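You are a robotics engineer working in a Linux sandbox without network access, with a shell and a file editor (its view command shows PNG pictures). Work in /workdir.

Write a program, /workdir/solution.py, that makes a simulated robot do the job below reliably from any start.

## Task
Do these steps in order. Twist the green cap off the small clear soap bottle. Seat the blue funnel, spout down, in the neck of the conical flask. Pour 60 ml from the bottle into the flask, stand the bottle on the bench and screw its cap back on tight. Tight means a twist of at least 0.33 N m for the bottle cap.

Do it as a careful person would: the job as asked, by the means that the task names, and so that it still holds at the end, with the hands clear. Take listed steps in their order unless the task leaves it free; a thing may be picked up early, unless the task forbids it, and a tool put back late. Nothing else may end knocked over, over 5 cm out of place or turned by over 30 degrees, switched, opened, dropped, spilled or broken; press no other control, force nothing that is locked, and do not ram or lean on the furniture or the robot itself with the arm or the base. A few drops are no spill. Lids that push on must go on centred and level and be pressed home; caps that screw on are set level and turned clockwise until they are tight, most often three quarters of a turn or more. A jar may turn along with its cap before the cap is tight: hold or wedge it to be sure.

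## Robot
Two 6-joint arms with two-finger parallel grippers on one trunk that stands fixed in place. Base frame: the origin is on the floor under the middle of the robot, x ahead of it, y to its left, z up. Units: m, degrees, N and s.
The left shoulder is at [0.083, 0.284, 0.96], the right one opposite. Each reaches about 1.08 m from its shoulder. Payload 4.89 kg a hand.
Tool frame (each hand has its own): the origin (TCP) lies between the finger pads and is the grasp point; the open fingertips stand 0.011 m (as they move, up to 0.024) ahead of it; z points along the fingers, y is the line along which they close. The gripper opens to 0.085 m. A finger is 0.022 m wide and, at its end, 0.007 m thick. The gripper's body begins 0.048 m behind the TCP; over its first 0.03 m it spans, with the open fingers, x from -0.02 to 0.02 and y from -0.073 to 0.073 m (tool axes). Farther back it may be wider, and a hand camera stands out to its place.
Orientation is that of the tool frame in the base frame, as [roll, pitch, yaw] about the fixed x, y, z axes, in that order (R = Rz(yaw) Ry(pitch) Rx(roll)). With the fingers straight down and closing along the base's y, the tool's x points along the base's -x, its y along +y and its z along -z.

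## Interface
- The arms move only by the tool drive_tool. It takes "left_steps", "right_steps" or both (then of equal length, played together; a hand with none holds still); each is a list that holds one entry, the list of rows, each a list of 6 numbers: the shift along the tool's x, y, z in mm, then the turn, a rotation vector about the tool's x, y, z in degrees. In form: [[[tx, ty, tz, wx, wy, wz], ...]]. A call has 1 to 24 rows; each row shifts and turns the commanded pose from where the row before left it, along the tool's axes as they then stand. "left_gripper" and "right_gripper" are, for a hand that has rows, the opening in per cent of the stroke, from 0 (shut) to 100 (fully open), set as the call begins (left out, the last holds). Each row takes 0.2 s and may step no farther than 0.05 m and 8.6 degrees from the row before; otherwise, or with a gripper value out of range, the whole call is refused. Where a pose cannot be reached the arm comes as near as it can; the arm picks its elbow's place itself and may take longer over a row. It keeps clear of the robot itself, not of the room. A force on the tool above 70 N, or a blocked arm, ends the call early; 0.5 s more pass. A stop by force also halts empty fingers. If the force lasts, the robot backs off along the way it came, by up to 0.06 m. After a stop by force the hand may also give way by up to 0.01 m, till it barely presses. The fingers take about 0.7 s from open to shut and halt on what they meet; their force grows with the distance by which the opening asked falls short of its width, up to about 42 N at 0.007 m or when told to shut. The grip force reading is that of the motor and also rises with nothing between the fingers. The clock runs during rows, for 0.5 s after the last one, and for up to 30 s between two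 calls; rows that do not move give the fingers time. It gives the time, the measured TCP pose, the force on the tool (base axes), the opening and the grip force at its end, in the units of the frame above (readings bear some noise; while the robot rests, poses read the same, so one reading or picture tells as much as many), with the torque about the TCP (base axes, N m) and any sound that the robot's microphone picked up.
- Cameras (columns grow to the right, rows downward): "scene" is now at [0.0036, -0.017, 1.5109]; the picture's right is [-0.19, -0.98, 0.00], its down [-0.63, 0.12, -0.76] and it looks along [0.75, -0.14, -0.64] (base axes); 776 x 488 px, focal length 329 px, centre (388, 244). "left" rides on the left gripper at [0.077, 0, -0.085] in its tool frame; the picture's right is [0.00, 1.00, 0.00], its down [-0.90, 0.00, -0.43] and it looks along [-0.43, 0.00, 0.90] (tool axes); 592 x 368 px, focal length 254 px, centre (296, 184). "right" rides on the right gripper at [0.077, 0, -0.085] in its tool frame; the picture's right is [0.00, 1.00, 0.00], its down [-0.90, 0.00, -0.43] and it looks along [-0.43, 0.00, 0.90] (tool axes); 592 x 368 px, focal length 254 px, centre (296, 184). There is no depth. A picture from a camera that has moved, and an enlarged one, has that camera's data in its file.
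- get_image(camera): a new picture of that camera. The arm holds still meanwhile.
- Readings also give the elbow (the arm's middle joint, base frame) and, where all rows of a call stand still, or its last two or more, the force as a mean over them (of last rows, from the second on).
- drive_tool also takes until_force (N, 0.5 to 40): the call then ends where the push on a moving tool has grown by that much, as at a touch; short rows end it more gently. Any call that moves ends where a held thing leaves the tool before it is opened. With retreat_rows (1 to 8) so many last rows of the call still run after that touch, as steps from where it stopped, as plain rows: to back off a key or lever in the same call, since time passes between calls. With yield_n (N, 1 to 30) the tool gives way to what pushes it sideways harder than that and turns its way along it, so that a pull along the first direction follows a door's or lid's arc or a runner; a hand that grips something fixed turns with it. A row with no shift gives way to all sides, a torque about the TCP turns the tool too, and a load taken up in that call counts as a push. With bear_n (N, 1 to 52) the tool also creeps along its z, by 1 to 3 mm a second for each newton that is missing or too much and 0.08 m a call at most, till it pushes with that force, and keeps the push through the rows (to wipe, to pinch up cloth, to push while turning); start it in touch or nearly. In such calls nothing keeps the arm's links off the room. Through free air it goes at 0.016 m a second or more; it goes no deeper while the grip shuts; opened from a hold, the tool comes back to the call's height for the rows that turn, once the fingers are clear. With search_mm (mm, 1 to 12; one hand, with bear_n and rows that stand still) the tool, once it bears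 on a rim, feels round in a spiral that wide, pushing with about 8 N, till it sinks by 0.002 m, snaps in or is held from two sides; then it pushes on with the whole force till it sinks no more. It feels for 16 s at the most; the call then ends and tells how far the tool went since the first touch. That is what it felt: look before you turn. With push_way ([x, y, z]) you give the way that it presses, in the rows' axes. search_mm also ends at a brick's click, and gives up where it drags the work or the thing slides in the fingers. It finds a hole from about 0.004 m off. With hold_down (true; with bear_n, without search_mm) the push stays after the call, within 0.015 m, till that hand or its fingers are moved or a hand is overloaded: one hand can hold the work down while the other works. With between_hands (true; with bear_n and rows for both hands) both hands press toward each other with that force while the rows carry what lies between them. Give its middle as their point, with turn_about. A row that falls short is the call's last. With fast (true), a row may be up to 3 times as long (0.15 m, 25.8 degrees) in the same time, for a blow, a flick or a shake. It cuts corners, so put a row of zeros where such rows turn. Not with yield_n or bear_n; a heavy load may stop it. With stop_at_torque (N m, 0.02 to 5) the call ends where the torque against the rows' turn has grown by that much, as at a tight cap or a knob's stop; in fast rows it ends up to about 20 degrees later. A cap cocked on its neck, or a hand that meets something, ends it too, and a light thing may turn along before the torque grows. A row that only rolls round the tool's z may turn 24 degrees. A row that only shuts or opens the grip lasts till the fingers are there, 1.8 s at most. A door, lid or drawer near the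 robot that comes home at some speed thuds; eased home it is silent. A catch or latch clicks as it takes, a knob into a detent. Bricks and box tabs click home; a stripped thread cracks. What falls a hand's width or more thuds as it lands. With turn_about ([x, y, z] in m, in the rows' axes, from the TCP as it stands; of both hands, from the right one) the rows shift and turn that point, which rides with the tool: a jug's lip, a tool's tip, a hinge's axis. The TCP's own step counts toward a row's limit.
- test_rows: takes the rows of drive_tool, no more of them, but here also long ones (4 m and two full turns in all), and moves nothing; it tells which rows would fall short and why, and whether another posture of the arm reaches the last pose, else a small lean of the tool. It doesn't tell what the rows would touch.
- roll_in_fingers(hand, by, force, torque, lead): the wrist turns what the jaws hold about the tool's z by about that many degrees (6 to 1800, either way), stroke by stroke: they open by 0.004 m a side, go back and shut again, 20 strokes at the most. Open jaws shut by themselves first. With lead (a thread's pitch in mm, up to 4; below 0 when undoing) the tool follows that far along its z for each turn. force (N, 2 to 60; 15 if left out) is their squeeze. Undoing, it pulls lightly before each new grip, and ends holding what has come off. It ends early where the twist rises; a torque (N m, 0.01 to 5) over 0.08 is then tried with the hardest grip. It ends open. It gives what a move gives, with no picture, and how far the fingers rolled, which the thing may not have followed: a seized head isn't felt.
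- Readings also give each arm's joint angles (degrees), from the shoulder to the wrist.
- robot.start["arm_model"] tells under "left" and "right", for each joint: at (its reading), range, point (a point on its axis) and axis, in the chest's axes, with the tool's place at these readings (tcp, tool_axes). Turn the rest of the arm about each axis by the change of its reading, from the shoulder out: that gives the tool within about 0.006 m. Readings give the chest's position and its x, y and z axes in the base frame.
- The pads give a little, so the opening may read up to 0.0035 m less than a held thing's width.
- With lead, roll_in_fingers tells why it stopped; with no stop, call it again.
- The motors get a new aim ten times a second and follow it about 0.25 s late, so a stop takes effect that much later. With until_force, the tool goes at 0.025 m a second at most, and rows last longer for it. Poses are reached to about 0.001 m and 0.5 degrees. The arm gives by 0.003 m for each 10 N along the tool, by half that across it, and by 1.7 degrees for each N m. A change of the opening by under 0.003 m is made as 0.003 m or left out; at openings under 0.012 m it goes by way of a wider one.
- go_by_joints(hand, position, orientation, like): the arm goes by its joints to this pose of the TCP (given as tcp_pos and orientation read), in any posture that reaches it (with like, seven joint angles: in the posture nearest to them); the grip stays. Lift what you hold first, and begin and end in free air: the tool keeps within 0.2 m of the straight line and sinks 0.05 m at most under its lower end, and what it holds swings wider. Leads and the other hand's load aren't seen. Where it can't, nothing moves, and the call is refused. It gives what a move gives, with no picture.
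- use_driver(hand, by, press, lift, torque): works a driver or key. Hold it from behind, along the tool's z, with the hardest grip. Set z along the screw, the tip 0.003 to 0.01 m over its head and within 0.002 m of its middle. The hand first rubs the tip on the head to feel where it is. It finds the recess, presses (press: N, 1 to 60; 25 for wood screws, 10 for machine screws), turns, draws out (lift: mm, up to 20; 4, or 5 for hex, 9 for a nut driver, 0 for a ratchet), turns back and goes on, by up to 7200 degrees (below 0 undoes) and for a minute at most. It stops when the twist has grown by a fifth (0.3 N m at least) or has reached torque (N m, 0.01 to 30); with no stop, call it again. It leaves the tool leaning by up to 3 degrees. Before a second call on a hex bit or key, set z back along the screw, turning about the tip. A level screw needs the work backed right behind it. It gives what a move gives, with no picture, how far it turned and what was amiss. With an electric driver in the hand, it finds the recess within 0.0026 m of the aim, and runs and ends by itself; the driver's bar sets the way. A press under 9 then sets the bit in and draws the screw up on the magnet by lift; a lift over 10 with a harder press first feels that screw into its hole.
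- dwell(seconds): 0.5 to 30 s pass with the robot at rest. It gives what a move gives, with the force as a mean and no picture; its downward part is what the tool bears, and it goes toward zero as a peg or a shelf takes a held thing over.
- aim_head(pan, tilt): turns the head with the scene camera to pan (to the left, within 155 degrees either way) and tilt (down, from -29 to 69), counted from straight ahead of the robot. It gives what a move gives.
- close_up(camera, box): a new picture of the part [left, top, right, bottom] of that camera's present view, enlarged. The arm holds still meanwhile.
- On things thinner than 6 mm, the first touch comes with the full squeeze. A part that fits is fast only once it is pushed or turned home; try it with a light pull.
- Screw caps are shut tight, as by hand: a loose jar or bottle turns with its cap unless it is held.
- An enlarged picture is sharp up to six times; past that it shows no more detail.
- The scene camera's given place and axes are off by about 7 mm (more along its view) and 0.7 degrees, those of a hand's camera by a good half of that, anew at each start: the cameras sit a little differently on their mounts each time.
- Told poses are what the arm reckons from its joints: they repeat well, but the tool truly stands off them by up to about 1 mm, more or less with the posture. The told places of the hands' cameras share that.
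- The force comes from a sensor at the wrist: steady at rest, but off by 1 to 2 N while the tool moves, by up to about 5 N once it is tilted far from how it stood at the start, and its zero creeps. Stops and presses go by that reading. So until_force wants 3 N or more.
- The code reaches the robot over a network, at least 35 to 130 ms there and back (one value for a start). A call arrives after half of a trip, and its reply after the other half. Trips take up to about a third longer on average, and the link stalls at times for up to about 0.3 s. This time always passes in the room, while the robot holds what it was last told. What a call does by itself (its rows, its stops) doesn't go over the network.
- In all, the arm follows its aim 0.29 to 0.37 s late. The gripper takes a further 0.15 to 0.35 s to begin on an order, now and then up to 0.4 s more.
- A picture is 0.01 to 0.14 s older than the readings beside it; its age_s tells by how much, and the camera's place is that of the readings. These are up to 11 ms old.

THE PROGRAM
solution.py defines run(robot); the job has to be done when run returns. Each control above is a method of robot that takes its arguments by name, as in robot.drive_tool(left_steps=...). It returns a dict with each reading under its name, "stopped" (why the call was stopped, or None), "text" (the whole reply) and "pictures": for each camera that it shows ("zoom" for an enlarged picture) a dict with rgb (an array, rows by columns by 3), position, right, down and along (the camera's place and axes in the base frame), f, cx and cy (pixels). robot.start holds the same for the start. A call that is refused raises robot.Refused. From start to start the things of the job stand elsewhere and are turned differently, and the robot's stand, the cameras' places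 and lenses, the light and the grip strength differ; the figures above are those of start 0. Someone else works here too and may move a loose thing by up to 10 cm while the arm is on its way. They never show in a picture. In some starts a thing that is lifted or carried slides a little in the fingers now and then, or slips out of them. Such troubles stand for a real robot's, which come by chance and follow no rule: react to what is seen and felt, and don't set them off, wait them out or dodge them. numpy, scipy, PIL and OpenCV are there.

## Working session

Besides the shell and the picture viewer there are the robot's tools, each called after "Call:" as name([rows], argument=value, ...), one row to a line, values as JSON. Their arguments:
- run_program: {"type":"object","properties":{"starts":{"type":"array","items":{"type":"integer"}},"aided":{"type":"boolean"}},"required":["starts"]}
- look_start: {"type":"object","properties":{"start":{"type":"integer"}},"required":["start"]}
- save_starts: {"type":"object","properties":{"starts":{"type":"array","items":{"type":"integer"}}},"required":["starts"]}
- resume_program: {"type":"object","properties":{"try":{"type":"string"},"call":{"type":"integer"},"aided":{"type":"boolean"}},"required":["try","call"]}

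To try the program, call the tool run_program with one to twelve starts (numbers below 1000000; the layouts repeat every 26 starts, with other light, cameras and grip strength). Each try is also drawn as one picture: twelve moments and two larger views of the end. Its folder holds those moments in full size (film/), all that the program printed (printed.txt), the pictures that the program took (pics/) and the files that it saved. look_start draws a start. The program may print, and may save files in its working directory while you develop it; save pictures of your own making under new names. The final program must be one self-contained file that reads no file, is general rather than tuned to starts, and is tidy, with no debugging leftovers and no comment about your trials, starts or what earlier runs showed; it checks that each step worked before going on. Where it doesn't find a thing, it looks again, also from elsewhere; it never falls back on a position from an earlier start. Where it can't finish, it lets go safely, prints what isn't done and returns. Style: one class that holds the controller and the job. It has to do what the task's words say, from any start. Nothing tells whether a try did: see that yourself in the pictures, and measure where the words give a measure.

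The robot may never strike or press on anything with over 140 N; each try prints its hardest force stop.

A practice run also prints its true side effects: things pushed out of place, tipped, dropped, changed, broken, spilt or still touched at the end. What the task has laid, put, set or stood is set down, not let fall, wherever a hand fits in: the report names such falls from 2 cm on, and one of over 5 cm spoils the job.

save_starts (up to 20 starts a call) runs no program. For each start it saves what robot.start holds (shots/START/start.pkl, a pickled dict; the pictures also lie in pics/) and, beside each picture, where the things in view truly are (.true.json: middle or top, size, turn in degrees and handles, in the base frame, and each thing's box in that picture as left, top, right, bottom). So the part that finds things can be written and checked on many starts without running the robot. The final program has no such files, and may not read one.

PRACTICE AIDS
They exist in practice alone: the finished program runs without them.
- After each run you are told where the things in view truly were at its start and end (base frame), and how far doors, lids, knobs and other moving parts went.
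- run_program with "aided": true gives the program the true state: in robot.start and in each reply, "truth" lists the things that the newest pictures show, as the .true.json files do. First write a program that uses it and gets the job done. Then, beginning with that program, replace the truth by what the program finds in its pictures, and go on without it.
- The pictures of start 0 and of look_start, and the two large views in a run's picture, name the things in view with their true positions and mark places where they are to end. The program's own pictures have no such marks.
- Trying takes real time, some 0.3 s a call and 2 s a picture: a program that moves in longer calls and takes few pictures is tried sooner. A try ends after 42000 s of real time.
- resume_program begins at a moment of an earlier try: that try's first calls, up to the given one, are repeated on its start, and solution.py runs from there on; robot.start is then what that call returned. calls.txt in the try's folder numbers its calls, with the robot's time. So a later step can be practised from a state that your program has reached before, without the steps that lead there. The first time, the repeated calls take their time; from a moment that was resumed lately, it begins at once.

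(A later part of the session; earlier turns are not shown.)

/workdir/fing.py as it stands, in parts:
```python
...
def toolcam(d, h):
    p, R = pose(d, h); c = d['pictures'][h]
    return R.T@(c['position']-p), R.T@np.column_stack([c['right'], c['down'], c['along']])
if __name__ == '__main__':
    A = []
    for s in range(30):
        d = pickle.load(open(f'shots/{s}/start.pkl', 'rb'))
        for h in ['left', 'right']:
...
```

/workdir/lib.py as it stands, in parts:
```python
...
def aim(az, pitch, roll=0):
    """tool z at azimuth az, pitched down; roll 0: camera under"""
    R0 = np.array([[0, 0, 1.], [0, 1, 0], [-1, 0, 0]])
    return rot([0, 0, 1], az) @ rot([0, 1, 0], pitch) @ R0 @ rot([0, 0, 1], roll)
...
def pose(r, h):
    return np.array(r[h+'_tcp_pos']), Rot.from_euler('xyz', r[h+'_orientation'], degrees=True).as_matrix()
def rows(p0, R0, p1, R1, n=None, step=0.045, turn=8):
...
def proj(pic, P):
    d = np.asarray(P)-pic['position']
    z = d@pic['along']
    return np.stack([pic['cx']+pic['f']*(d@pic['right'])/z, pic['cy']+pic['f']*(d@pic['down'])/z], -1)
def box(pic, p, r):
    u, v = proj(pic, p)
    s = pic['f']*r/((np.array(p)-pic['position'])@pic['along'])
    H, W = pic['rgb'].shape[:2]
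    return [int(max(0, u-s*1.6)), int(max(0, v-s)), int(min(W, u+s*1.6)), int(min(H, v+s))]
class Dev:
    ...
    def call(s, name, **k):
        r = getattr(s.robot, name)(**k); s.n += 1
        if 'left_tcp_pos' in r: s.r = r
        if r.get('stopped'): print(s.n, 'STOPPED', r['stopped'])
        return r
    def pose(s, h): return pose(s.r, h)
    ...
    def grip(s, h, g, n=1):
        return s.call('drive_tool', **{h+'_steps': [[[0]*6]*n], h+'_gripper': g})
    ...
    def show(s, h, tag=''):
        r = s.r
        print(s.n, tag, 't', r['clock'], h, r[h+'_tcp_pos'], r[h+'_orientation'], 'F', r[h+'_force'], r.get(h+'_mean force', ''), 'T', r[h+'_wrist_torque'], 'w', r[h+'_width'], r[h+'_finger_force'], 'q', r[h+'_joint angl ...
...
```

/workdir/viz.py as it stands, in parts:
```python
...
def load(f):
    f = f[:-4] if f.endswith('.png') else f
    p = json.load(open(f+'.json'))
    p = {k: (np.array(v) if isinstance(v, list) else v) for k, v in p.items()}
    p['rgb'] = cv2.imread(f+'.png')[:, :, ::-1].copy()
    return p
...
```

View /workdir/tmp/m.png

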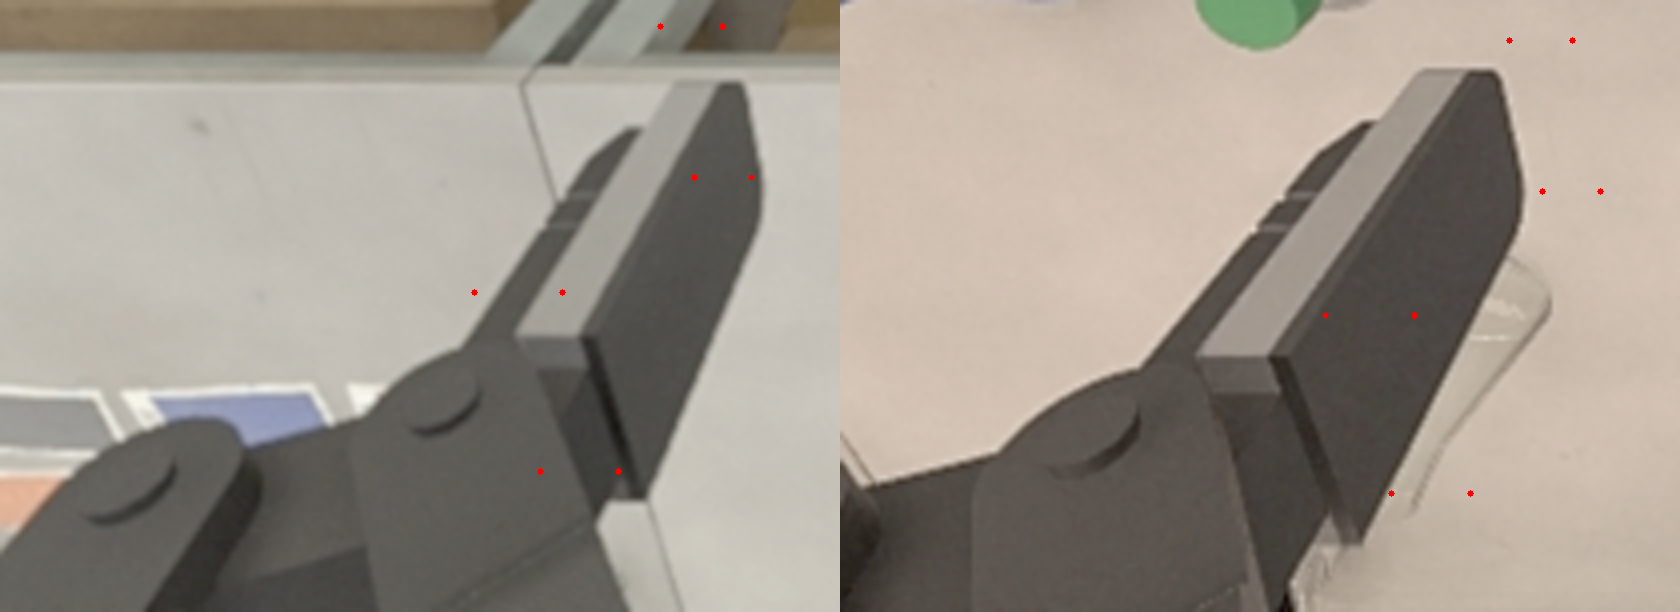

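```bash
cd /workdir; cat > fing2.py <<'E'
from viz import *
from fing import toolcam
import pickle, os
from scipy.ndimage import gaussian_filter, map_coordinates
from scipy.optimize import least_squares
T0 = np.array([0.077, 0, -0.085]); c, s = 0.90276, 0.43017
M0 = np.column_stack([[0, 1, 0], [-c, 0, -s], [-s, 0, c]])
def segs(m):
    w, zt, e4, e5, L, xb = m
    # a, b, side point offset (towards the darker side)
    S = [((0.011, w+0.002, zt), (0.011, w+0.006, zt), (0, 0, -1)),
         ((0.006, w, zt), (-0.006, w, zt), (0, 0, -1)),
         ((-xb, w, zt-0.006), (-xb, w, zt-0.034), (1, 0, 0)),
         ((0.011, w+e4, zt-0.004), (0.011, w+e4, zt-0.035), (0, -1, 0)),
         ((0.011, w+e5, zt-0.014), (0.011, w+e5, zt-0.035), (0, 1, 0)),
         ((0.011, w+0.002, zt-L), (0.011, w+0.0062, zt-L), (0, 0, -1))]
    A, B, D = [np.array([q[i] for q in S], float) for i in range(3)]
    t = np.linspace(0, 1, 8)[None, :, None]
    P = (A[:, None]*(1-t)+B[:, None]*t).reshape(-1, 3); Tn = np.repeat(B-A, 8, 0); D = np.repeat(D, 8, 0)
    mir = np.array([1, -1, 1])
    return np.r_[P, P*mir], np.r_[Tn, Tn*mir], np.r_[D, D*mir]
def cam(x, f=253.5):
    M = Rot.from_rotvec(x[3:6]).as_matrix()@M0
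    return dict(position=T0+x[:3], right=M[:, 0], down=M[:, 1], along=M[:, 2], f=f, cx=296, cy=184)
def pts(x, m, f=253.5):
    P, Tn, D = segs(m); k = cam(x, f)
    uv = proj(k, P); t = proj(k, P+1e-3*Tn)-uv; d = proj(k, P+1e-5*D)-uv
    n = np.c_[t[:, 1], -t[:, 0]]; n /= np.linalg.norm(n, axis=1)[:, None]
    n *= np.sign((n*d).sum(1))[:, None]
    return uv, n
def samp(I, uv): return map_coordinates(I, [uv[..., 1]-0.5, uv[..., 0]-0.5], order=1, mode='nearest')
def edges(I, uv, n, R):
    t = np.arange(-R, R+0.01, 0.25)
    g = samp(I, uv[:, None]+n[:, None]*(t-0.5)[None, :, None])-samp(I, uv[:, None]+n[:, None]*(t+0.5)[None, :, None])
    k = np.clip(g.argmax(1), 2, len(t)-3); i = np.arange(len(k))
    a, b, c = g[i, k-2], g[i, k], g[i, k+2]
    off = t[k]+0.5*np.clip((a-c)/(2*np.minimum(a-2*b+c, -1e-6)), -1, 1)
    return uv+n*off[:, None], np.clip(b/4, 0, 1)
def calib(rgb, m):
    G = rgb.astype(float).mean(2)
    I = gaussian_filter(np.log(G+20), 1.3)
    P, _, _ = segs(m); uv, n = pts(np.zeros(6), m)
    g = np.mgrid[-12:12.1:1, -12:12.1:1, -12:12.1:1].reshape(3, -1).T/1000
    U = proj(cam(np.zeros(6)), P[None]-g[:, None])
    sc = np.clip(samp(I, U-n)-samp(I, U+n), -0.2, 0.2).mean(1)
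    x = np.r_[g[sc.argmax()], 0, 0, 0]
    I = gaussian_filter(G, 0.5)
    for R in (3, 2, 1.5):
        uv, n = pts(x, m); q, w = edges(I, uv, n, R)
        r = least_squares(lambda x: np.r_[w*((pts(x, m)[0]-q)*n).sum(1)/0.2, x[:3]/0.01, x[3:]/0.02], x, loss='soft_l1', x_scale=0.001)
        x = r.x
    return x, q, n, w, sc.max()
if __name__ == '__main__':
    m = np.array([0.04265, 0.011, 0.001, 0.0075, 0.0375, 0.011])
    ims = [pickle.load(open(f'shots/{s}/start.pkl', 'rb'))['pictures'][h]['rgb'] for s in sorted(map(int, os.listdir('shots'))) for h in ['left', 'right']]
    for it in range(3):
        C = [calib(i, m) for i in ims]
        X = np.array([c[0] for c in C])
        res = np.array([((pts(c[0], m)[0]-c[1])*c[2]).sum(1) for c in C])
        print('mean', (X.mean(0)*[1e3, 1e3, 1e3, 57.3, 57.3, 57.3]).round(2), 'sd', (X.std(0)*[1e3, 1e3, 1e3, 57.3, 57.3, 57.3]).round(2), 'score', np.sort([c[4] for c in C])[[0, 1, 2, 30]].round(3))
        print(np.median(res, 0).reshape(12, 8).round(2)[:6], np.median(abs(res)))
        def f(v):
            mm = np.r_[m[0], m[1], v[:4]]
            return np.concatenate([c[3]*((pts(c[0]+v[4:], mm)[0]-c[1])*c[2]).sum(1)/0.2 for c in C]+[(X.mean(0)[3:]+v[7:])/0.0005])
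        r = least_squares(f, np.r_[m[2:], np.zeros(6)], loss='soft_l1', x_scale=0.001)
        m[2:] = r.x[:4]; print('m', m.round(5))
    print((X*[1e3, 1e3, 1e3, 57.3, 57.3, 57.3]).round(1)[:30])
E
time python3 fing2.py
```

```text
mean [ 1.47 -0.4   1.65 -0.03 -0.21 -0.05] sd [3.23 3.4  4.63 0.49 1.09 0.49] score [0.079 0.126 0.134 0.155]
[[-0.35 -0.18 -0.09 -0.09 -0.09 -0.08 -0.07 -0.07]
 [ 1.42  1.42  1.42  1.41  1.41  1.39  1.38  1.23]
 [-0.89 -0.86 -0.91 -1.04 -1.04 -1.14 -1.18 -1.1 ]
 [ 1.41  1.45  1.48  1.47  1.46  1.46  1.36  1.37]
 [ 0.44  0.45  0.44  0.57  0.44  0.51  0.56  1.16]
 [-0.09 -0.07 -0.08  0.02  0.33  0.02  0.01 -0.1 ]] 0.7786984855926136
m [0.04265 0.011   0.00228 0.00804 0.03786 0.00898]
mean [ 2.92 -0.3   1.48 -0.04 -0.58 -0.08] sd [3.15 2.6  4.45 0.24 0.87 0.3 ] score [0.091 0.142 0.152 0.178]
[[-0.27 -0.36 -0.16 -0.03 -0.02 -0.03 -0.03 -0.02]
 [ 0.89  0.84  0.83  0.74  0.77  0.69  0.71  0.38]
 [ 0.13  0.14  0.05  0.06 -0.   -0.05 -0.08 -0.13]
 [ 0.41  0.44  0.62  0.72  0.76  1.01  1.12  0.92]
 [ 0.18  0.12  0.1   0.17 -0.01 -0.06 -0.1   1.45]
 [-0.1  -0.1  -0.08 -0.08 -0.01  1.16  0.05 -0.03]] 0.26661198402919095
m [0.04265 0.011   0.00296 0.00837 0.03834 0.00846]
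mean [ 3.12 -0.2   0.47 -0.01 -0.31 -0.05] sd [2.99 2.69 4.34 0.29 0.51 0.35] score [0.097 0.157 0.162 0.184]
[[-0.1  -0.16 -0.18 -0.    0.09  0.11  0.11  0.11]
 [ 0.18  0.16  0.16  0.12  0.16  0.04  0.07 -0.33]
 [ 0.07  0.04  0.05  0.06  0.08  0.01 -0.04 -0.03]
 [-0.15 -0.06  0.02  0.02  0.03  0.11  0.13  0.1 ]
 [ 0.02 -0.    0.01  0.06 -0.07 -0.07 -0.1   0.11]
 [-0.07 -0.06 -0.05 -0.05 -0.02  0.12  1.47  0.04]] 0.1460034011923647
m [0.04265 0.011   0.00299 0.00839 0.0385  0.00844]
[[ 5.4 -0.3 -0.8 -0.1 -0.3  0. ]
 [ 4.9  1.5  0.5 -0.1 -0.2  0.2]
 [10.5  0.9 -0.5  0.2 -0.   0.1]
 [ 2.1  0.2 -4.6 -0.3 -0.9  0. ]
 [ 6.  -1.7 -3.6 -0.4 -1.  -0.3]
 [ 7.   3.1 -1.1  0.1 -0.8  0.1]
 [ 6.  -4.4 -4.   0.2 -0.3 -0.3]
 [ 8.5  2.6 -1.4 -0.4 -0.1  0.3]
 [-0.2 -0.   7.  -0.1 -0.  -0.2]
 [ 6.5  1.7 -1.5  0.4 -0.5 -0.1]
 [-0.7  5.   1.   0.1 -0.5  0.1]
 [ 4.4  1.3  2.4 -0.3 -0.9  0.2]
 [ 1.4  0.7  1.6 -0.  -0.2 -0. ]
 [ 7.1 -3.4 -1.8 -0.3 -0.1 -0.4]
 [ 2.4 -1.2  5.  -0.1 -0.1 -0.4]
 [ 4.7  2.9 -2.9  0.  -0.7  0.7]
 [ 5.2 -5.  -3.3  0.1 -0.7  0.1]
 [ 4.6 -0.6  3.8 -0.3 -0.  -0.4]
 [ 3.7  4.7 -1.2  0.1  0.1  0. ]
 [ 6.5 -0.7  0.2  0.1 -0.2  0. ]
 [-0.9 -0.5  6.5 -0.2 -0.3 -0.1]
 [ 6.3 -2.9 -6.7 -0.  -0.7  0. ]
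 [ 5.6  0.7 -6.1  0.2 -1.  -0.1]
 [ 1.4  1.   6.7 -0.1 -0.2 -0.3]
 [ 5.4  2.1 -3.6  0.6 -0.3  0.1]
 [ 2.2  2.2 -0.3  0.2  0.1  0.5]
 [-1.6  3.5  8.3 -0.1  0.1 -0.5]
 [ 4.2  2.5  2.2  0.4 -0.3  0.4]
 [ 4.1 -1.3  1.2 -0.  -1.  -0.3]
 [ 1.2  4.7  3.7  0.2 -0.1  0.2]]
real	0m51.947s
user	0m48.430s
sys	0m4.169s
```

```bash
cd /workdir; cat > solution.py <<'E'
import sys; sys.path.insert(0, '/workdir')
from lib import *
import pickle
def run(robot):
    d = Dev(robot)
    pl, Rl = d.pose('left'); pr, Rr = d.pose('right')
    out = []
    def rec(r, c, tag):
        out.append((tag, c, r['pictures'].get('zoom', r['pictures'].get(c)), r.get('truth'), d.pose(c) if c != 'scene' else None))
    d.call('drive_tool', left_steps=[rows(pl, Rl, np.array([0.6, 0.25, 1.17]), aim(-20, 72), 10)], right_steps=[rows(pr, Rr, np.array([0.6, -0.25, 1.17]), aim(20, 72), 10)])
    d.call('dwell', seconds=0.5)
    for h in ['left', 'right']:
        r = d.call('get_image', camera=h); rec(r, h, 'full')
        pic = r['pictures'][h]
        T = {t['name']: t for t in r['truth']}
        rec(d.call('close_up', camera=h, box=[136, 168, 456, 367]), h, 'fingers')
        for n in ['soap bottle', 'funnel', 'conical flask']:
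            if n in T: rec(d.call('close_up', camera=h, box=box(pic, T[n]['centre'], 0.1)), h, n)
    d.call('drive_tool', left_steps=[rows(*d.pose('left'), np.array([0.5, 0.45, 1.2]), aim(-20, 72), 6)], right_steps=[rows(*d.pose('right'), np.array([0.5, -0.45, 1.2]), aim(20, 72), 6)])
    d.show('left'); d.show('right')
    d.call('aim_head', pan=0, tilt=38); d.show('left'); d.show('right')
    d.grip('left', 100); d.show('left')
    rec(d.call('get_image', camera='scene'), 'scene', 'full')
    rec(d.call('close_up', camera='scene', box=[208, 131, 568, 357]), 'scene', 'mid')
    pickle.dump(out, open('rec.pkl', 'wb'))
E
```

```text
(no output)
```

Call:
run_program(starts=[1,5,6,8,9,11,15,16,20,21,23,24], aided=true)

```text
start 1: the program ran to its end; ended at 9 s after 17 calls; force stops 0; side effects: none; picture: runs/007_start1/film.png
truly, at the start (base frame, m): soap bottle middle [0.972, 0.177, 0.869], turned -155.0 degrees; funnel middle [0.985, -0.054, 0.862], turned -44.0 degrees; conical flask middle [0.784, -0.231, 0.867], turned -43.0 degrees
truly, at the end (base frame, m): soap bottle middle [0.972, 0.177, 0.869], turned -155.0 degrees; funnel middle [0.985, -0.054, 0.862], turned -44.0 degrees; conical flask middle [0.784, -0.231, 0.867], turned -43.0 degrees
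13  t 7.0 left [0.4987, 0.4502, 1.1993] [-179.7, 18.0, 160.3] F [0.1, -0.5, 1.0]  T [0.13, 0.02, 0.04] w 0.0853 0.1 q [-29.8, -19.1, 0.0, 102.1, 94.8, 76.2, -48.0]
13  t 7.0 right [0.4996, -0.4495, 1.199] [179.8, 18.3, -160.3] F [-0.1, 0.2, -0.2]  T [-0.02, 0.01, 0.0] w 0.0853 0.2 q [-29.7, -19.1, 0.0, 102.3, 95.1, 76.1, -48.0]
14  t 8.2 left [0.4989, 0.45, 1.1993] [-179.8, 18.0, 160.3] F [0.1, -0.4, 0.8]  T [0.12, 0.02, 0.04] w 0.0853 0.2 q [-29.7, -19.0, 0.0, 102.1, 94.8, 76.3, -48.0]
14  t 8.2 right [0.4997, -0.4494, 1.199] [179.8, 18.3, -160.3] F [0.1, 0.1, -0.1]  T [-0.02, 0.02, 0.0] w 0.0853 0.1 q [-29.7, -19.1, 0.0, 102.3, 95.1, 76.1, -48.0]
15  t 9.1 left [0.4989, 0.45, 1.1993] [-179.8, 18.0, 160.3] F [0.3, -0.7, 0.9] [0.12, -0.55, 0.83] T [0.15, 0.04, 0.05] w 0.0853 0.1 q [-29.7, -19.0, 0.0, 102.1, 94.8, 76.3, -48.0]

start 5: the program ran to its end; ended at 9 s after 17 calls; force stops 0; side effects: none; picture: runs/007_start5/film.png
truly, at the start (base frame, m): soap bottle middle [1.061, 0.199, 0.869], turned -123.0 degrees; funnel middle [1.006, -0.265, 0.862], turned 66.0 degrees; conical flask middle [0.998, 0.051, 0.867], turned 37.0 degrees
truly, at the end (base frame, m): soap bottle middle [1.061, 0.199, 0.869], turned -123.0 degrees; funnel middle [1.006, -0.265, 0.862], turned 66.0 degrees; conical flask middle [0.998, 0.051, 0.867], turned 37.0 degrees
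13  t 6.4 left [0.5007, 0.4508, 1.1998] [-179.8, 18.0, 160.1] F [0.1, 0.4, -0.5]  T [-0.02, 0.0, -0.01] w 0.0851 0.2 q [-29.6, -18.8, 0.0, 101.9, 94.9, 76.3, -48.1]
13  t 6.4 right [0.4998, -0.4495, 1.2004] [179.8, 18.1, -160.0] F [-0.1, 0.6, 0.6]  T [-0.1, 0.03, -0.01] w 0.0851 0.0 q [-29.7, -19.0, 0.0, 101.9, 94.7, 76.1, -48.3]
14  t 7.6 left [0.501, 0.4506, 1.1996] [-179.9, 17.8, 160.1] F [0.4, 0.5, -0.5]  T [-0.03, 0.04, -0.03] w 0.0851 0.2 q [-29.5, -18.7, 0.0, 101.8, 94.9, 76.5, -48.0]
14  t 7.6 right [0.4997, -0.4496, 1.2005] [-179.9, 18.0, -159.9] F [-0.4, 0.8, 0.5]  T [-0.11, -0.03, -0.03] w 0.0851 0.1 q [-29.5, -19.0, 0.0, 101.9, 94.9, 76.4, -48.2]
15  t 8.6 left [0.501, 0.4506, 1.1997] [-179.9, 17.8, 160.1] F [0.1, 0.2, -0.7] [0.19, 0.27, -0.52] T [0.0, -0.01, -0.02] w 0.0851 0.0 q [-29.5, -18.7, 0.0, 101.8, 94.9, 76.5, -48.0]

start 6: the program ran to its end; ended at 9 s after 17 calls; force stops 0; side effects: none; picture: runs/007_start6/film.png
truly, at the start (base frame, m): soap bottle middle [0.917, 0.231, 0.869], turned -10.0 degrees; funnel middle [0.701, 0.065, 0.862], turned 118.0 degrees; conical flask middle [0.857, 0.088, 0.867], turned 144.0 degrees
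truly, at the end (base frame, m): soap bottle middle [0.917, 0.231, 0.869], turned -10.0 degrees; funnel middle [0.701, 0.065, 0.862], turned 118.0 degrees; conical flask middle [0.857, 0.088, 0.867], turned 144.0 degrees
truly, parts that move: heat press tester power switch turns from -7 (shut) to 7 (open) degrees: -7 at the start, -7 to -7 on the way, -7 at the end
13  t 6.6 left [0.4999, 0.45, 1.1988] [-179.7, 18.2, 160.0] F [0.8, -0.3, -0.3]  T [0.05, 0.1, -0.02] w 0.0853 0.1 q [-29.8, -19.0, 0.0, 102.2, 95.0, 76.0, -48.4]
13  t 6.6 right [0.4999, -0.45, 1.1997] [-179.9, 18.2, -160.1] F [0.8, -0.7, -2.0]  T [0.1, 0.05, 0.02] w 0.0853 0.0 q [-29.6, -19.1, 0.0, 102.2, 95.3, 76.3, -48.0]
14  t 7.7 left [0.4999, 0.4505, 1.1992] [-179.7, 18.1, 160.0] F [0.3, -0.4, 0.2]  T [0.08, 0.05, 0.0] w 0.0853 0.0 q [-29.8, -18.9, 0.0, 102.0, 94.8, 76.1, -48.4]
14  t 7.7 right [0.5004, -0.4497, 1.1997] [-179.7, 18.1, -160.1] F [0.9, -0.7, -1.8]  T [0.11, 0.08, 0.02] w 0.0853 0.0 q [-29.4, -19.0, 0.0, 102.1, 95.3, 76.6, -47.8]
15  t 8.6 left [0.4999, 0.4505, 1.1992] [-179.7, 18.1, 160.0] F [0.6, -0.4, 0.1] [0.48, -0.33, 0.46] T [0.07, 0.08, -0.01] w 0.0853 0.0 q [-29.8, -18.9, 0.0, 102.0, 94.8, 76.1, -48.4]

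start 8: the program ran to its end; ended at 10 s after 17 calls; force stops 0; side effects: none; picture: runs/007_start8/film.png
truly, at the start (base frame, m): soap bottle middle [0.849, 0.12, 0.869], turned -1.0 degrees; funnel middle [0.736, -0.238, 0.862], turned 39.0 degrees; conical flask middle [0.981, 0.158, 0.867], turned 1.0 degrees
truly, at the end (base frame, m): soap bottle middle [0.849, 0.12, 0.869], turned -1.0 degrees; funnel middle [0.736, -0.238, 0.862], turned 39.0 degrees; conical flask middle [0.981, 0.158, 0.867], turned 1.0 degrees
truly, parts that move: heat press tester power switch turns from -7 (shut) to 7 (open) degrees: -7 at the start, -7 to -7 on the way, -7 at the end
13  t 7.2 left [0.5, 0.4504, 1.2001] [-179.9, 18.1, 160.1] F [1.4, -0.6, -1.2]  T [0.08, 0.15, 0.01] w 0.0852 0.2 q [-29.7, -19.0, 0.0, 102.0, 94.9, 76.2, -48.2]
13  t 7.2 right [0.4992, -0.4494, 1.1998] [179.9, 18.2, -159.9] F [0.2, 1.1, 0.3]  T [-0.18, 0.06, -0.03] w 0.0852 0.1 q [-29.7, -19.1, 0.0, 102.2, 94.9, 76.2, -48.4]
14  t 8.4 left [0.4998, 0.4504, 1.1997] [180.0, 18.0, 160.1] F [1.6, -0.2, -0.8]  T [0.02, 0.19, -0.02] w 0.0852 0.0 q [-29.6, -18.9, 0.0, 102.0, 94.9, 76.4, -48.1]
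14  t 8.4 right [0.4995, -0.4491, 1.1998] [180.0, 18.0, -159.9] F [0.3, 1.1, 0.2]  T [-0.17, 0.08, -0.02] w 0.0852 0.2 q [-29.5, -19.0, 0.0, 102.0, 94.9, 76.4, -48.2]
15  t 9.4 left [0.4998, 0.4504, 1.1997] [180.0, 18.0, 160.1] F [1.5, -0.3, -0.8] [1.67, -0.17, -0.78] T [0.02, 0.19, -0.01] w 0.0852 0.1 q [-29.6, -18.9, 0.0, 102.0, 94.9, 76.4, -48.1]

start 9: the program ran to its end; ended at 8 s after 17 calls; force stops 0; side effects: none; picture: runs/007_start9/film.png
truly, at the start (base frame, m): soap bottle middle [0.785, 0.29, 0.869], turned -21.0 degrees; funnel middle [0.827, 0.07, 0.862], turned -36.0 degrees; conical flask middle [0.991, 0.107, 0.867], turned -107.0 degrees; bottle cap middle [0.785, 0.29, 0.932], turned -21.0 degrees
truly, at the end (base frame, m): soap bottle middle [0.785, 0.29, 0.869], turned -21.0 degrees; funnel middle [0.827, 0.07, 0.862], turned -36.0 degrees; conical flask middle [0.991, 0.107, 0.867], turned -107.0 degrees; bottle cap middle [0.785, 0.29, 0.932], turned -21.0 degrees
13  t 6.1 left [0.4999, 0.4504, 1.1989] [-179.6, 18.2, 160.0] F [-1.1, -0.7, 0.0]  T [0.09, -0.14, 0.05] w 0.0853 0.0 q [-29.9, -19.0, 0.0, 102.1, 94.9, 75.9, -48.5]
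13  t 6.1 right [0.4997, -0.4495, 1.1993] [179.7, 18.4, -160.0] F [-0.5, -1.0, -0.5]  T [0.15, -0.12, 0.04] w 0.0853 0.0 q [-29.8, -19.2, 0.0, 102.3, 95.0, 75.9, -48.4]
14  t 7.3 left [0.5002, 0.4503, 1.1989] [-179.7, 18.0, 160.0] F [-1.1, -0.7, -0.2]  T [0.09, -0.15, 0.04] w 0.0853 0.0 q [-29.7, -18.8, 0.0, 102.0, 94.9, 76.2, -48.3]
14  t 7.3 right [0.5, -0.4494, 1.1994] [179.8, 18.3, -160.0] F [-0.4, -0.9, -0.5]  T [0.14, -0.09, 0.05] w 0.0853 0.0 q [-29.7, -19.1, 0.0, 102.2, 95.1, 76.1, -48.3]
15  t 8.1 left [0.5002, 0.4503, 1.1989] [-179.7, 18.0, 160.0] F [-1.0, -0.8, 0.0] [-1.0, -0.8, -0.16] T [0.1, -0.11, 0.04] w 0.0853 0.1 q [-29.7, -18.8, 0.0, 102.0, 94.9, 76.2, -48.3]

start 11: the program ran to its end; ended at 8 s after 17 calls; force stops 0; side effects: none; picture: runs/007_start11/film.png
truly, at the start (base frame, m): soap bottle middle [1.006, 0.126, 0.869], turned -55.0 degrees; funnel middle [0.829, -0.186, 0.862], turned 162.0 degrees; conical flask middle [0.835, 0.217, 0.867], turned 84.0 degrees
truly, at the end (base frame, m): soap bottle middle [1.006, 0.126, 0.869], turned -55.0 degrees; funnel middle [0.829, -0.186, 0.862], turned 162.0 degrees; conical flask middle [0.835, 0.217, 0.867], turned 84.0 degrees
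13  t 6.0 left [0.4996, 0.4502, 1.2004] [179.9, 18.2, 160.0] F [-0.4, 0.6, 1.1]  T [-0.06, -0.03, -0.01] w 0.0853 0.0 q [-29.7, -19.1, 0.0, 102.1, 95.1, 76.2, -48.2]
13  t 6.0 right [0.4994, -0.4499, 1.2002] [179.9, 18.1, -160.1] F [0.8, 0.7, 0.2]  T [-0.11, 0.13, -0.04] w 0.0853 0.1 q [-29.7, -19.1, 0.0, 102.1, 94.9, 76.2, -48.1]
14  t 7.1 left [0.4999, 0.4498, 1.2006] [179.8, 18.1, 160.0] F [-0.4, 0.9, 1.2]  T [-0.12, -0.02, -0.04] w 0.0853 0.1 q [-29.5, -19.0, 0.0, 102.0, 95.1, 76.5, -48.0]
14  t 7.1 right [0.4997, -0.4496, 1.2003] [180.0, 17.9, -160.1] F [0.2, 0.5, 0.0]  T [-0.07, 0.04, -0.04] w 0.0853 0.0 q [-29.5, -19.0, 0.0, 102.0, 94.9, 76.5, -47.9]
15  t 7.9 left [0.4999, 0.4498, 1.2006] [179.8, 18.1, 160.0] F [-0.3, 1.0, 1.1] [-0.47, 0.81, 1.33] T [-0.14, 0.0, -0.05] w 0.0853 0.1 q [-29.5, -19.0, 0.0, 102.0, 95.1, 76.5, -48.0]

start 15: the program ran to its end; ended at 10 s after 17 calls; force stops 0; side effects: none; picture: runs/007_start15/film.png
truly, at the start (base frame, m): soap bottle middle [1.039, 0.285, 0.869], turned -120.0 degrees; funnel middle [0.976, -0.145, 0.862], turned 2.0 degrees; conical flask middle [0.886, 0.252, 0.867], turned 127.0 degrees
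truly, at the end (base frame, m): soap bottle middle [1.039, 0.285, 0.869], turned -120.0 degrees; funnel middle [0.976, -0.145, 0.862], turned 2.0 degrees; conical flask middle [0.886, 0.252, 0.867], turned 127.0 degrees
13  t 7.1 left [0.4996, 0.4501, 1.2008] [180.0, 18.0, 160.0] F [-1.9, 0.1, 0.6]  T [-0.01, -0.23, 0.03] w 0.085 0.0 q [-29.6, -19.0, 0.0, 101.9, 94.8, 76.4, -48.2]
13  t 7.1 right [0.4997, -0.4502, 1.1993] [-179.9, 18.1, -160.0] F [-0.2, -0.8, -0.6]  T [0.07, -0.04, 0.07] w 0.085 0.1 q [-29.6, -19.0, 0.0, 102.2, 95.2, 76.3, -48.2]
14  t 8.4 left [0.4997, 0.4501, 1.2009] [179.9, 17.8, 160.0] F [-1.8, 0.1, 0.5]  T [-0.01, -0.21, 0.03] w 0.085 0.0 q [-29.4, -18.9, 0.0, 101.7, 94.7, 76.7, -48.0]
14  t 8.4 right [0.5002, -0.4499, 1.1994] [-179.8, 17.9, -160.0] F [-0.3, -1.0, -0.9]  T [0.11, -0.07, 0.08] w 0.085 0.0 q [-29.4, -18.9, 0.0, 102.1, 95.2, 76.6, -48.0]
15  t 9.3 left [0.4997, 0.4501, 1.2009] [179.9, 17.8, 160.0] F [-1.8, 0.2, 0.5] [-1.8, 0.14, 0.6] T [-0.03, -0.22, 0.01] w 0.085 0.1 q [-29.4, -18.9, 0.0, 101.7, 94.7, 76.7, -48.0]

start 16: the program ran to its end; ended at 9 s after 17 calls; force stops 0; side effects: none; picture: runs/007_start16/film.png
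truly, at the start (base frame, m): soap bottle middle [0.838, 0.386, 0.869], turned 35.0 degrees; funnel middle [1.085, -0.297, 0.862], turned 95.0 degrees; conical flask middle [0.886, -0.112, 0.867], turned 2.0 degrees
truly, at the end (base frame, m): soap bottle middle [0.838, 0.386, 0.869], turned 35.0 degrees; funnel middle [1.085, -0.297, 0.862], turned 95.0 degrees; conical flask middle [0.886, -0.112, 0.867], turned 2.0 degrees; bottle cap middle [0.838, 0.386, 0.932], turned 35.0 degrees
13  t 7.0 left [0.5006, 0.4505, 1.1998] [179.8, 18.0, 159.6] F [-0.1, -0.4, -0.7]  T [0.03, -0.09, 0.04] w 0.0851 0.0 q [-29.6, -18.9, 0.0, 102.0, 95.1, 76.4, -48.5]
13  t 7.0 right [0.5013, -0.4507, 1.1995] [179.9, 18.0, -159.7] F [-0.5, 1.3, -0.4]  T [-0.19, -0.08, -0.09] w 0.0851 0.2 q [-29.7, -18.7, 0.0, 101.8, 94.9, 76.2, -48.5]
14  t 8.1 left [0.5009, 0.4507, 1.1996] [179.8, 18.1, 159.6] F [-0.4, -0.4, -0.8]  T [0.05, -0.1, 0.06] w 0.0851 0.0 q [-29.6, -18.9, 0.0, 102.0, 95.2, 76.3, -48.6]
14  t 8.1 right [0.5009, -0.4507, 1.2] [179.9, 18.1, -159.7] F [-0.1, 1.3, 0.0]  T [-0.23, -0.03, -0.08] w 0.0851 0.1 q [-29.7, -18.8, 0.0, 101.8, 94.8, 76.2, -48.5]
15  t 9.1 left [0.5009, 0.4507, 1.1996] [179.8, 18.1, 159.6] F [-0.4, -0.6, -1.0] [-0.32, -0.6, -0.84] T [0.07, -0.12, 0.07] w 0.0851 0.0 q [-29.6, -18.9, 0.0, 102.0, 95.2, 76.3, -48.6]

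start 20: the program ran to its end; ended at 8 s after 17 calls; force stops 0; side effects: none; picture: runs/007_start20/film.png
truly, at the start (base frame, m): soap bottle middle [0.898, 0.269, 0.869], turned 99.0 degrees; funnel middle [0.963, -0.358, 0.862], turned -119.0 degrees; conical flask middle [0.953, 0.142, 0.867], turned 96.0 degrees; heat press tester power switch middle [0.895, 0.51, 0.97], turned to -7.0 degrees (shut -7.0, open 7.0); bottle cap middle [0.898, 0.269, 0.932], turned 99.0 degrees
truly, at the end (base frame, m): soap bottle middle [0.898, 0.269, 0.869], turned 99.0 degrees; funnel middle [0.963, -0.358, 0.862], turned -119.0 degrees; conical flask middle [0.953, 0.142, 0.867], turned 96.0 degrees
truly, parts that move: heat press tester power switch turns from -7 (shut) to 7 (open) degrees: -7 at the start, -7 to -7 on the way, -7 at the end
13  t 6.2 left [0.5011, 0.4504, 1.2] [-179.8, 18.1, 159.8] F [0.0, -0.4, -1.2]  T [0.09, -0.06, -0.05] w 0.0852 0.0 q [-29.7, -18.7, 0.0, 101.8, 94.8, 76.1, -48.5]
13  t 6.2 right [0.4999, -0.4508, 1.1996] [-179.9, 18.1, -160.0] F [0.9, 0.0, 0.4]  T [-0.01, 0.18, 0.02] w 0.0852 0.0 q [-29.7, -19.0, 0.0, 102.1, 95.1, 76.3, -48.3]
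14  t 7.4 left [0.5012, 0.4502, 1.2004] [-179.8, 17.9, 159.8] F [0.0, -0.2, -1.3]  T [0.04, -0.07, -0.06] w 0.0852 0.0 q [-29.6, -18.6, 0.0, 101.6, 94.6, 76.3, -48.4]
14  t 7.4 right [0.5001, -0.4506, 1.1998] [-179.8, 18.0, -160.0] F [1.0, 0.1, 0.3]  T [-0.03, 0.18, 0.02] w 0.0852 0.1 q [-29.5, -18.9, 0.0, 102.0, 95.1, 76.5, -48.1]
15  t 8.3 left [0.5012, 0.4502, 1.2004] [-179.8, 17.9, 159.8] F [0.1, -0.2, -1.3] [0.13, -0.31, -1.33] T [0.05, -0.05, -0.06] w 0.0852 0.0 q [-29.6, -18.6, 0.0, 101.6, 94.6, 76.3, -48.4]

start 21: the program ran to its end; ended at 10 s after 17 calls; force stops 0; side effects: none; picture: runs/007_start21/film.png
truly, at the start (base frame, m): soap bottle middle [0.743, 0.141, 0.869], turned -70.0 degrees; funnel middle [0.887, -0.101, 0.862], turned -75.0 degrees; conical flask middle [0.754, -0.14, 0.867], turned 175.0 degrees; bottle cap middle [0.743, 0.141, 0.932], turned -70.0 degrees
truly, at the end (base frame, m): soap bottle middle [0.743, 0.141, 0.869], turned -70.0 degrees; funnel middle [0.887, -0.101, 0.862], turned -75.0 degrees; conical flask middle [0.754, -0.14, 0.867], turned 175.0 degrees
13  t 7.1 left [0.5008, 0.4504, 1.1995] [-179.7, 18.3, 160.2] F [0.6, 0.5, -0.2]  T [-0.09, 0.05, -0.02] w 0.0852 0.1 q [-29.8, -18.9, 0.0, 102.1, 95.0, 76.0, -48.2]
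13  t 7.1 right [0.4998, -0.4495, 1.2] [-180.0, 18.2, -159.9] F [-0.5, 0.0, -0.1]  T [0.0, -0.06, -0.01] w 0.0852 0.0 q [-29.6, -19.1, 0.0, 102.1, 95.1, 76.3, -48.2]
14  t 8.2 left [0.5011, 0.4503, 1.1994] [-179.8, 18.1, 160.2] F [0.0, 0.6, -0.2]  T [-0.1, -0.03, -0.02] w 0.0852 0.0 q [-29.7, -18.8, 0.0, 102.0, 95.0, 76.2, -48.1]
14  t 8.2 right [0.4999, -0.4493, 1.2] [-179.9, 18.0, -159.9] F [-0.5, 0.0, 0.0]  T [-0.01, -0.06, -0.02] w 0.0852 0.1 q [-29.4, -19.0, 0.0, 102.1, 95.1, 76.5, -48.1]
15  t 9.2 left [0.5011, 0.4503, 1.1994] [-179.8, 18.1, 160.2] F [0.4, 0.3, 0.0] [0.26, 0.56, -0.14] T [-0.05, 0.03, -0.01] w 0.0852 0.0 q [-29.7, -18.8, 0.0, 102.0, 95.0, 76.2, -48.1]

start 23: the program ran to its end; ended at 8 s after 17 calls; force stops 0; side effects: none; picture: runs/007_start23/film.png
truly, at the start (base frame, m): soap bottle middle [0.718, 0.389, 0.869], turned 140.0 degrees; funnel middle [0.701, -0.316, 0.862], turned -138.0 degrees; conical flask middle [0.709, 0.031, 0.867], turned -108.0 degrees; bottle cap middle [0.718, 0.389, 0.932], turned 140.0 degrees
truly, at the end (base frame, m): soap bottle middle [0.718, 0.389, 0.869], turned 140.0 degrees; funnel middle [0.701, -0.316, 0.862], turned -138.0 degrees; conical flask middle [0.709, 0.031, 0.867], turned -108.0 degrees; bottle cap middle [0.718, 0.389, 0.932], turned 140.0 degrees; heat press tester power switch middle [0.845, 0.51, 0.97], turned to -7.0 degrees (shut -7.0, open 7.0)
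truly, parts that move: heat press tester power switch turns from -7 (shut) to 7 (open) degrees: -7 at the start, -7 to -7 on the way, -7 at the end; heat press tester start button slides from 0 (shut) to 4 (open) mm: -0 at the start, -0 to -0 on the way, -0 at the end
13  t 6.2 left [0.4995, 0.4497, 1.1992] [-179.8, 18.5, 160.4] F [0.5, -0.6, -0.9]  T [0.07, 0.02, 0.01] w 0.0852 0.0 q [-29.9, -19.3, 0.0, 102.5, 95.2, 75.9, -48.0]
13  t 6.2 right [0.4999, -0.4499, 1.1999] [-180.0, 18.2, -160.0] F [0.2, -0.2, -1.3]  T [0.01, -0.02, 0.0] w 0.0852 0.0 q [-29.6, -19.0, 0.0, 102.1, 95.0, 76.2, -48.2]
14  t 7.4 left [0.4997, 0.4495, 1.1994] [-179.9, 18.3, 160.4] F [0.3, -0.4, -0.5]  T [0.05, -0.01, 0.0] w 0.0852 0.1 q [-29.7, -19.2, 0.0, 102.3, 95.3, 76.1, -47.8]
14  t 7.4 right [0.4998, -0.4494, 1.1999] [-179.9, 18.0, -160.0] F [0.3, 0.1, -1.1]  T [-0.01, 0.01, 0.01] w 0.0852 0.0 q [-29.4, -19.0, 0.0, 102.1, 95.1, 76.5, -48.0]
15  t 8.3 left [0.4997, 0.4495, 1.1994] [-179.9, 18.4, 160.4] F [0.2, -0.2, -0.7] [0.27, -0.33, -0.49] T [0.02, -0.03, -0.01] w 0.0852 0.1 q [-29.7, -19.2, 0.0, 102.3, 95.3, 76.1, -47.8]

start 24: the program ran to its end; ended at 9 s after 17 calls; force stops 0; side effects: none; picture: runs/007_start24/film.png
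truly, at the start (base frame, m): soap bottle middle [0.88, 0.23, 0.869], turned 17.0 degrees; funnel middle [0.9, -0.166, 0.862], turned 164.0 degrees; conical flask middle [1.042, 0.129, 0.867], turned -60.0 degrees
truly, at the end (base frame, m): soap bottle middle [0.88, 0.23, 0.869], turned 17.0 degrees; funnel middle [0.9, -0.166, 0.862], turned 164.0 degrees; conical flask middle [1.042, 0.129, 0.867], turned -60.0 degrees
13  t 6.5 left [0.4987, 0.4497, 1.2002] [-179.8, 18.1, 160.1] F [-0.1, -0.3, -0.7]  T [0.05, -0.02, 0.02] w 0.0853 0.1 q [-29.7, -19.1, 0.0, 102.0, 94.7, 76.2, -48.2]
13  t 6.5 right [0.4995, -0.4506, 1.2004] [179.8, 18.2, -160.1] F [1.4, 1.2, 1.0]  T [-0.23, 0.23, -0.07] w 0.0853 0.2 q [-29.9, -19.1, 0.0, 102.0, 94.8, 76.1, -48.3]
14  t 7.7 left [0.499, 0.4494, 1.2001] [-179.9, 17.9, 160.1] F [-0.2, -0.6, -0.9]  T [0.08, -0.05, 0.02] w 0.0853 0.1 q [-29.5, -19.0, 0.0, 101.9, 94.7, 76.5, -48.0]
14  t 7.7 right [0.4999, -0.4502, 1.2004] [179.9, 18.0, -160.1] F [1.2, 0.9, 0.7]  T [-0.18, 0.19, -0.06] w 0.0853 0.1 q [-29.6, -18.9, 0.0, 101.9, 94.8, 76.4, -48.1]
15  t 8.5 left [0.499, 0.4494, 1.2001] [-179.9, 17.9, 160.1] F [0.2, -0.8, -0.6] [0.09, -0.66, -0.84] T [0.1, 0.03, 0.02] w 0.0853 0.1 q [-29.5, -19.0, 0.0, 101.9, 94.7, 76.5, -48.0]
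```

```bash
cd /workdir; python3 -c "
import pickle, cv2, numpy as np
ims=[]
for s in [15,23,6]:
    R=pickle.load(open(f'runs/007_start{s}/rec.pkl','rb'))
    row=[r[2]['rgb'][:,:,::-1] for r in R if r[0]=='full' and r[1]!='scene']+[cv2.resize([r[2]['rgb'][:,:,::-1] for r in R if r[0]=='mid'][0],(592,368))]
    ims.append(np.hstack(row))
R=pickle.load(open(f'runs/007_start9/rec.pkl','rb'))
f=[r[2] for r in R if r[0]=='fingers'][1]; print({k:(v.shape if k=='rgb' else v) for k,v in f.items()})
z=cv2.resize(((f['rgb'][100:,:,::-1]/255.)**0.6*255).astype(np.uint8),None,fx=3,fy=3,interpolation=cv2.INTER_CUBIC)
cv2.imwrite('tmp/m.png',np.vstack(ims+[z]))
"
```

```text
{'position': array([ 0.5079, -0.2834,  1.2274]), 'right': array([-3.412e-01,  9.400e-01, -4.000e-04]), 'down': array([0.6841, 0.2486, 0.6856]), 'along': array([ 0.6446,  0.2338, -0.7279]), 'f': 468.8, 'cx': 296.0, 'cy': 29.6, 'age_s': 0.046, 'rgb': (368, 592, 3)}
```

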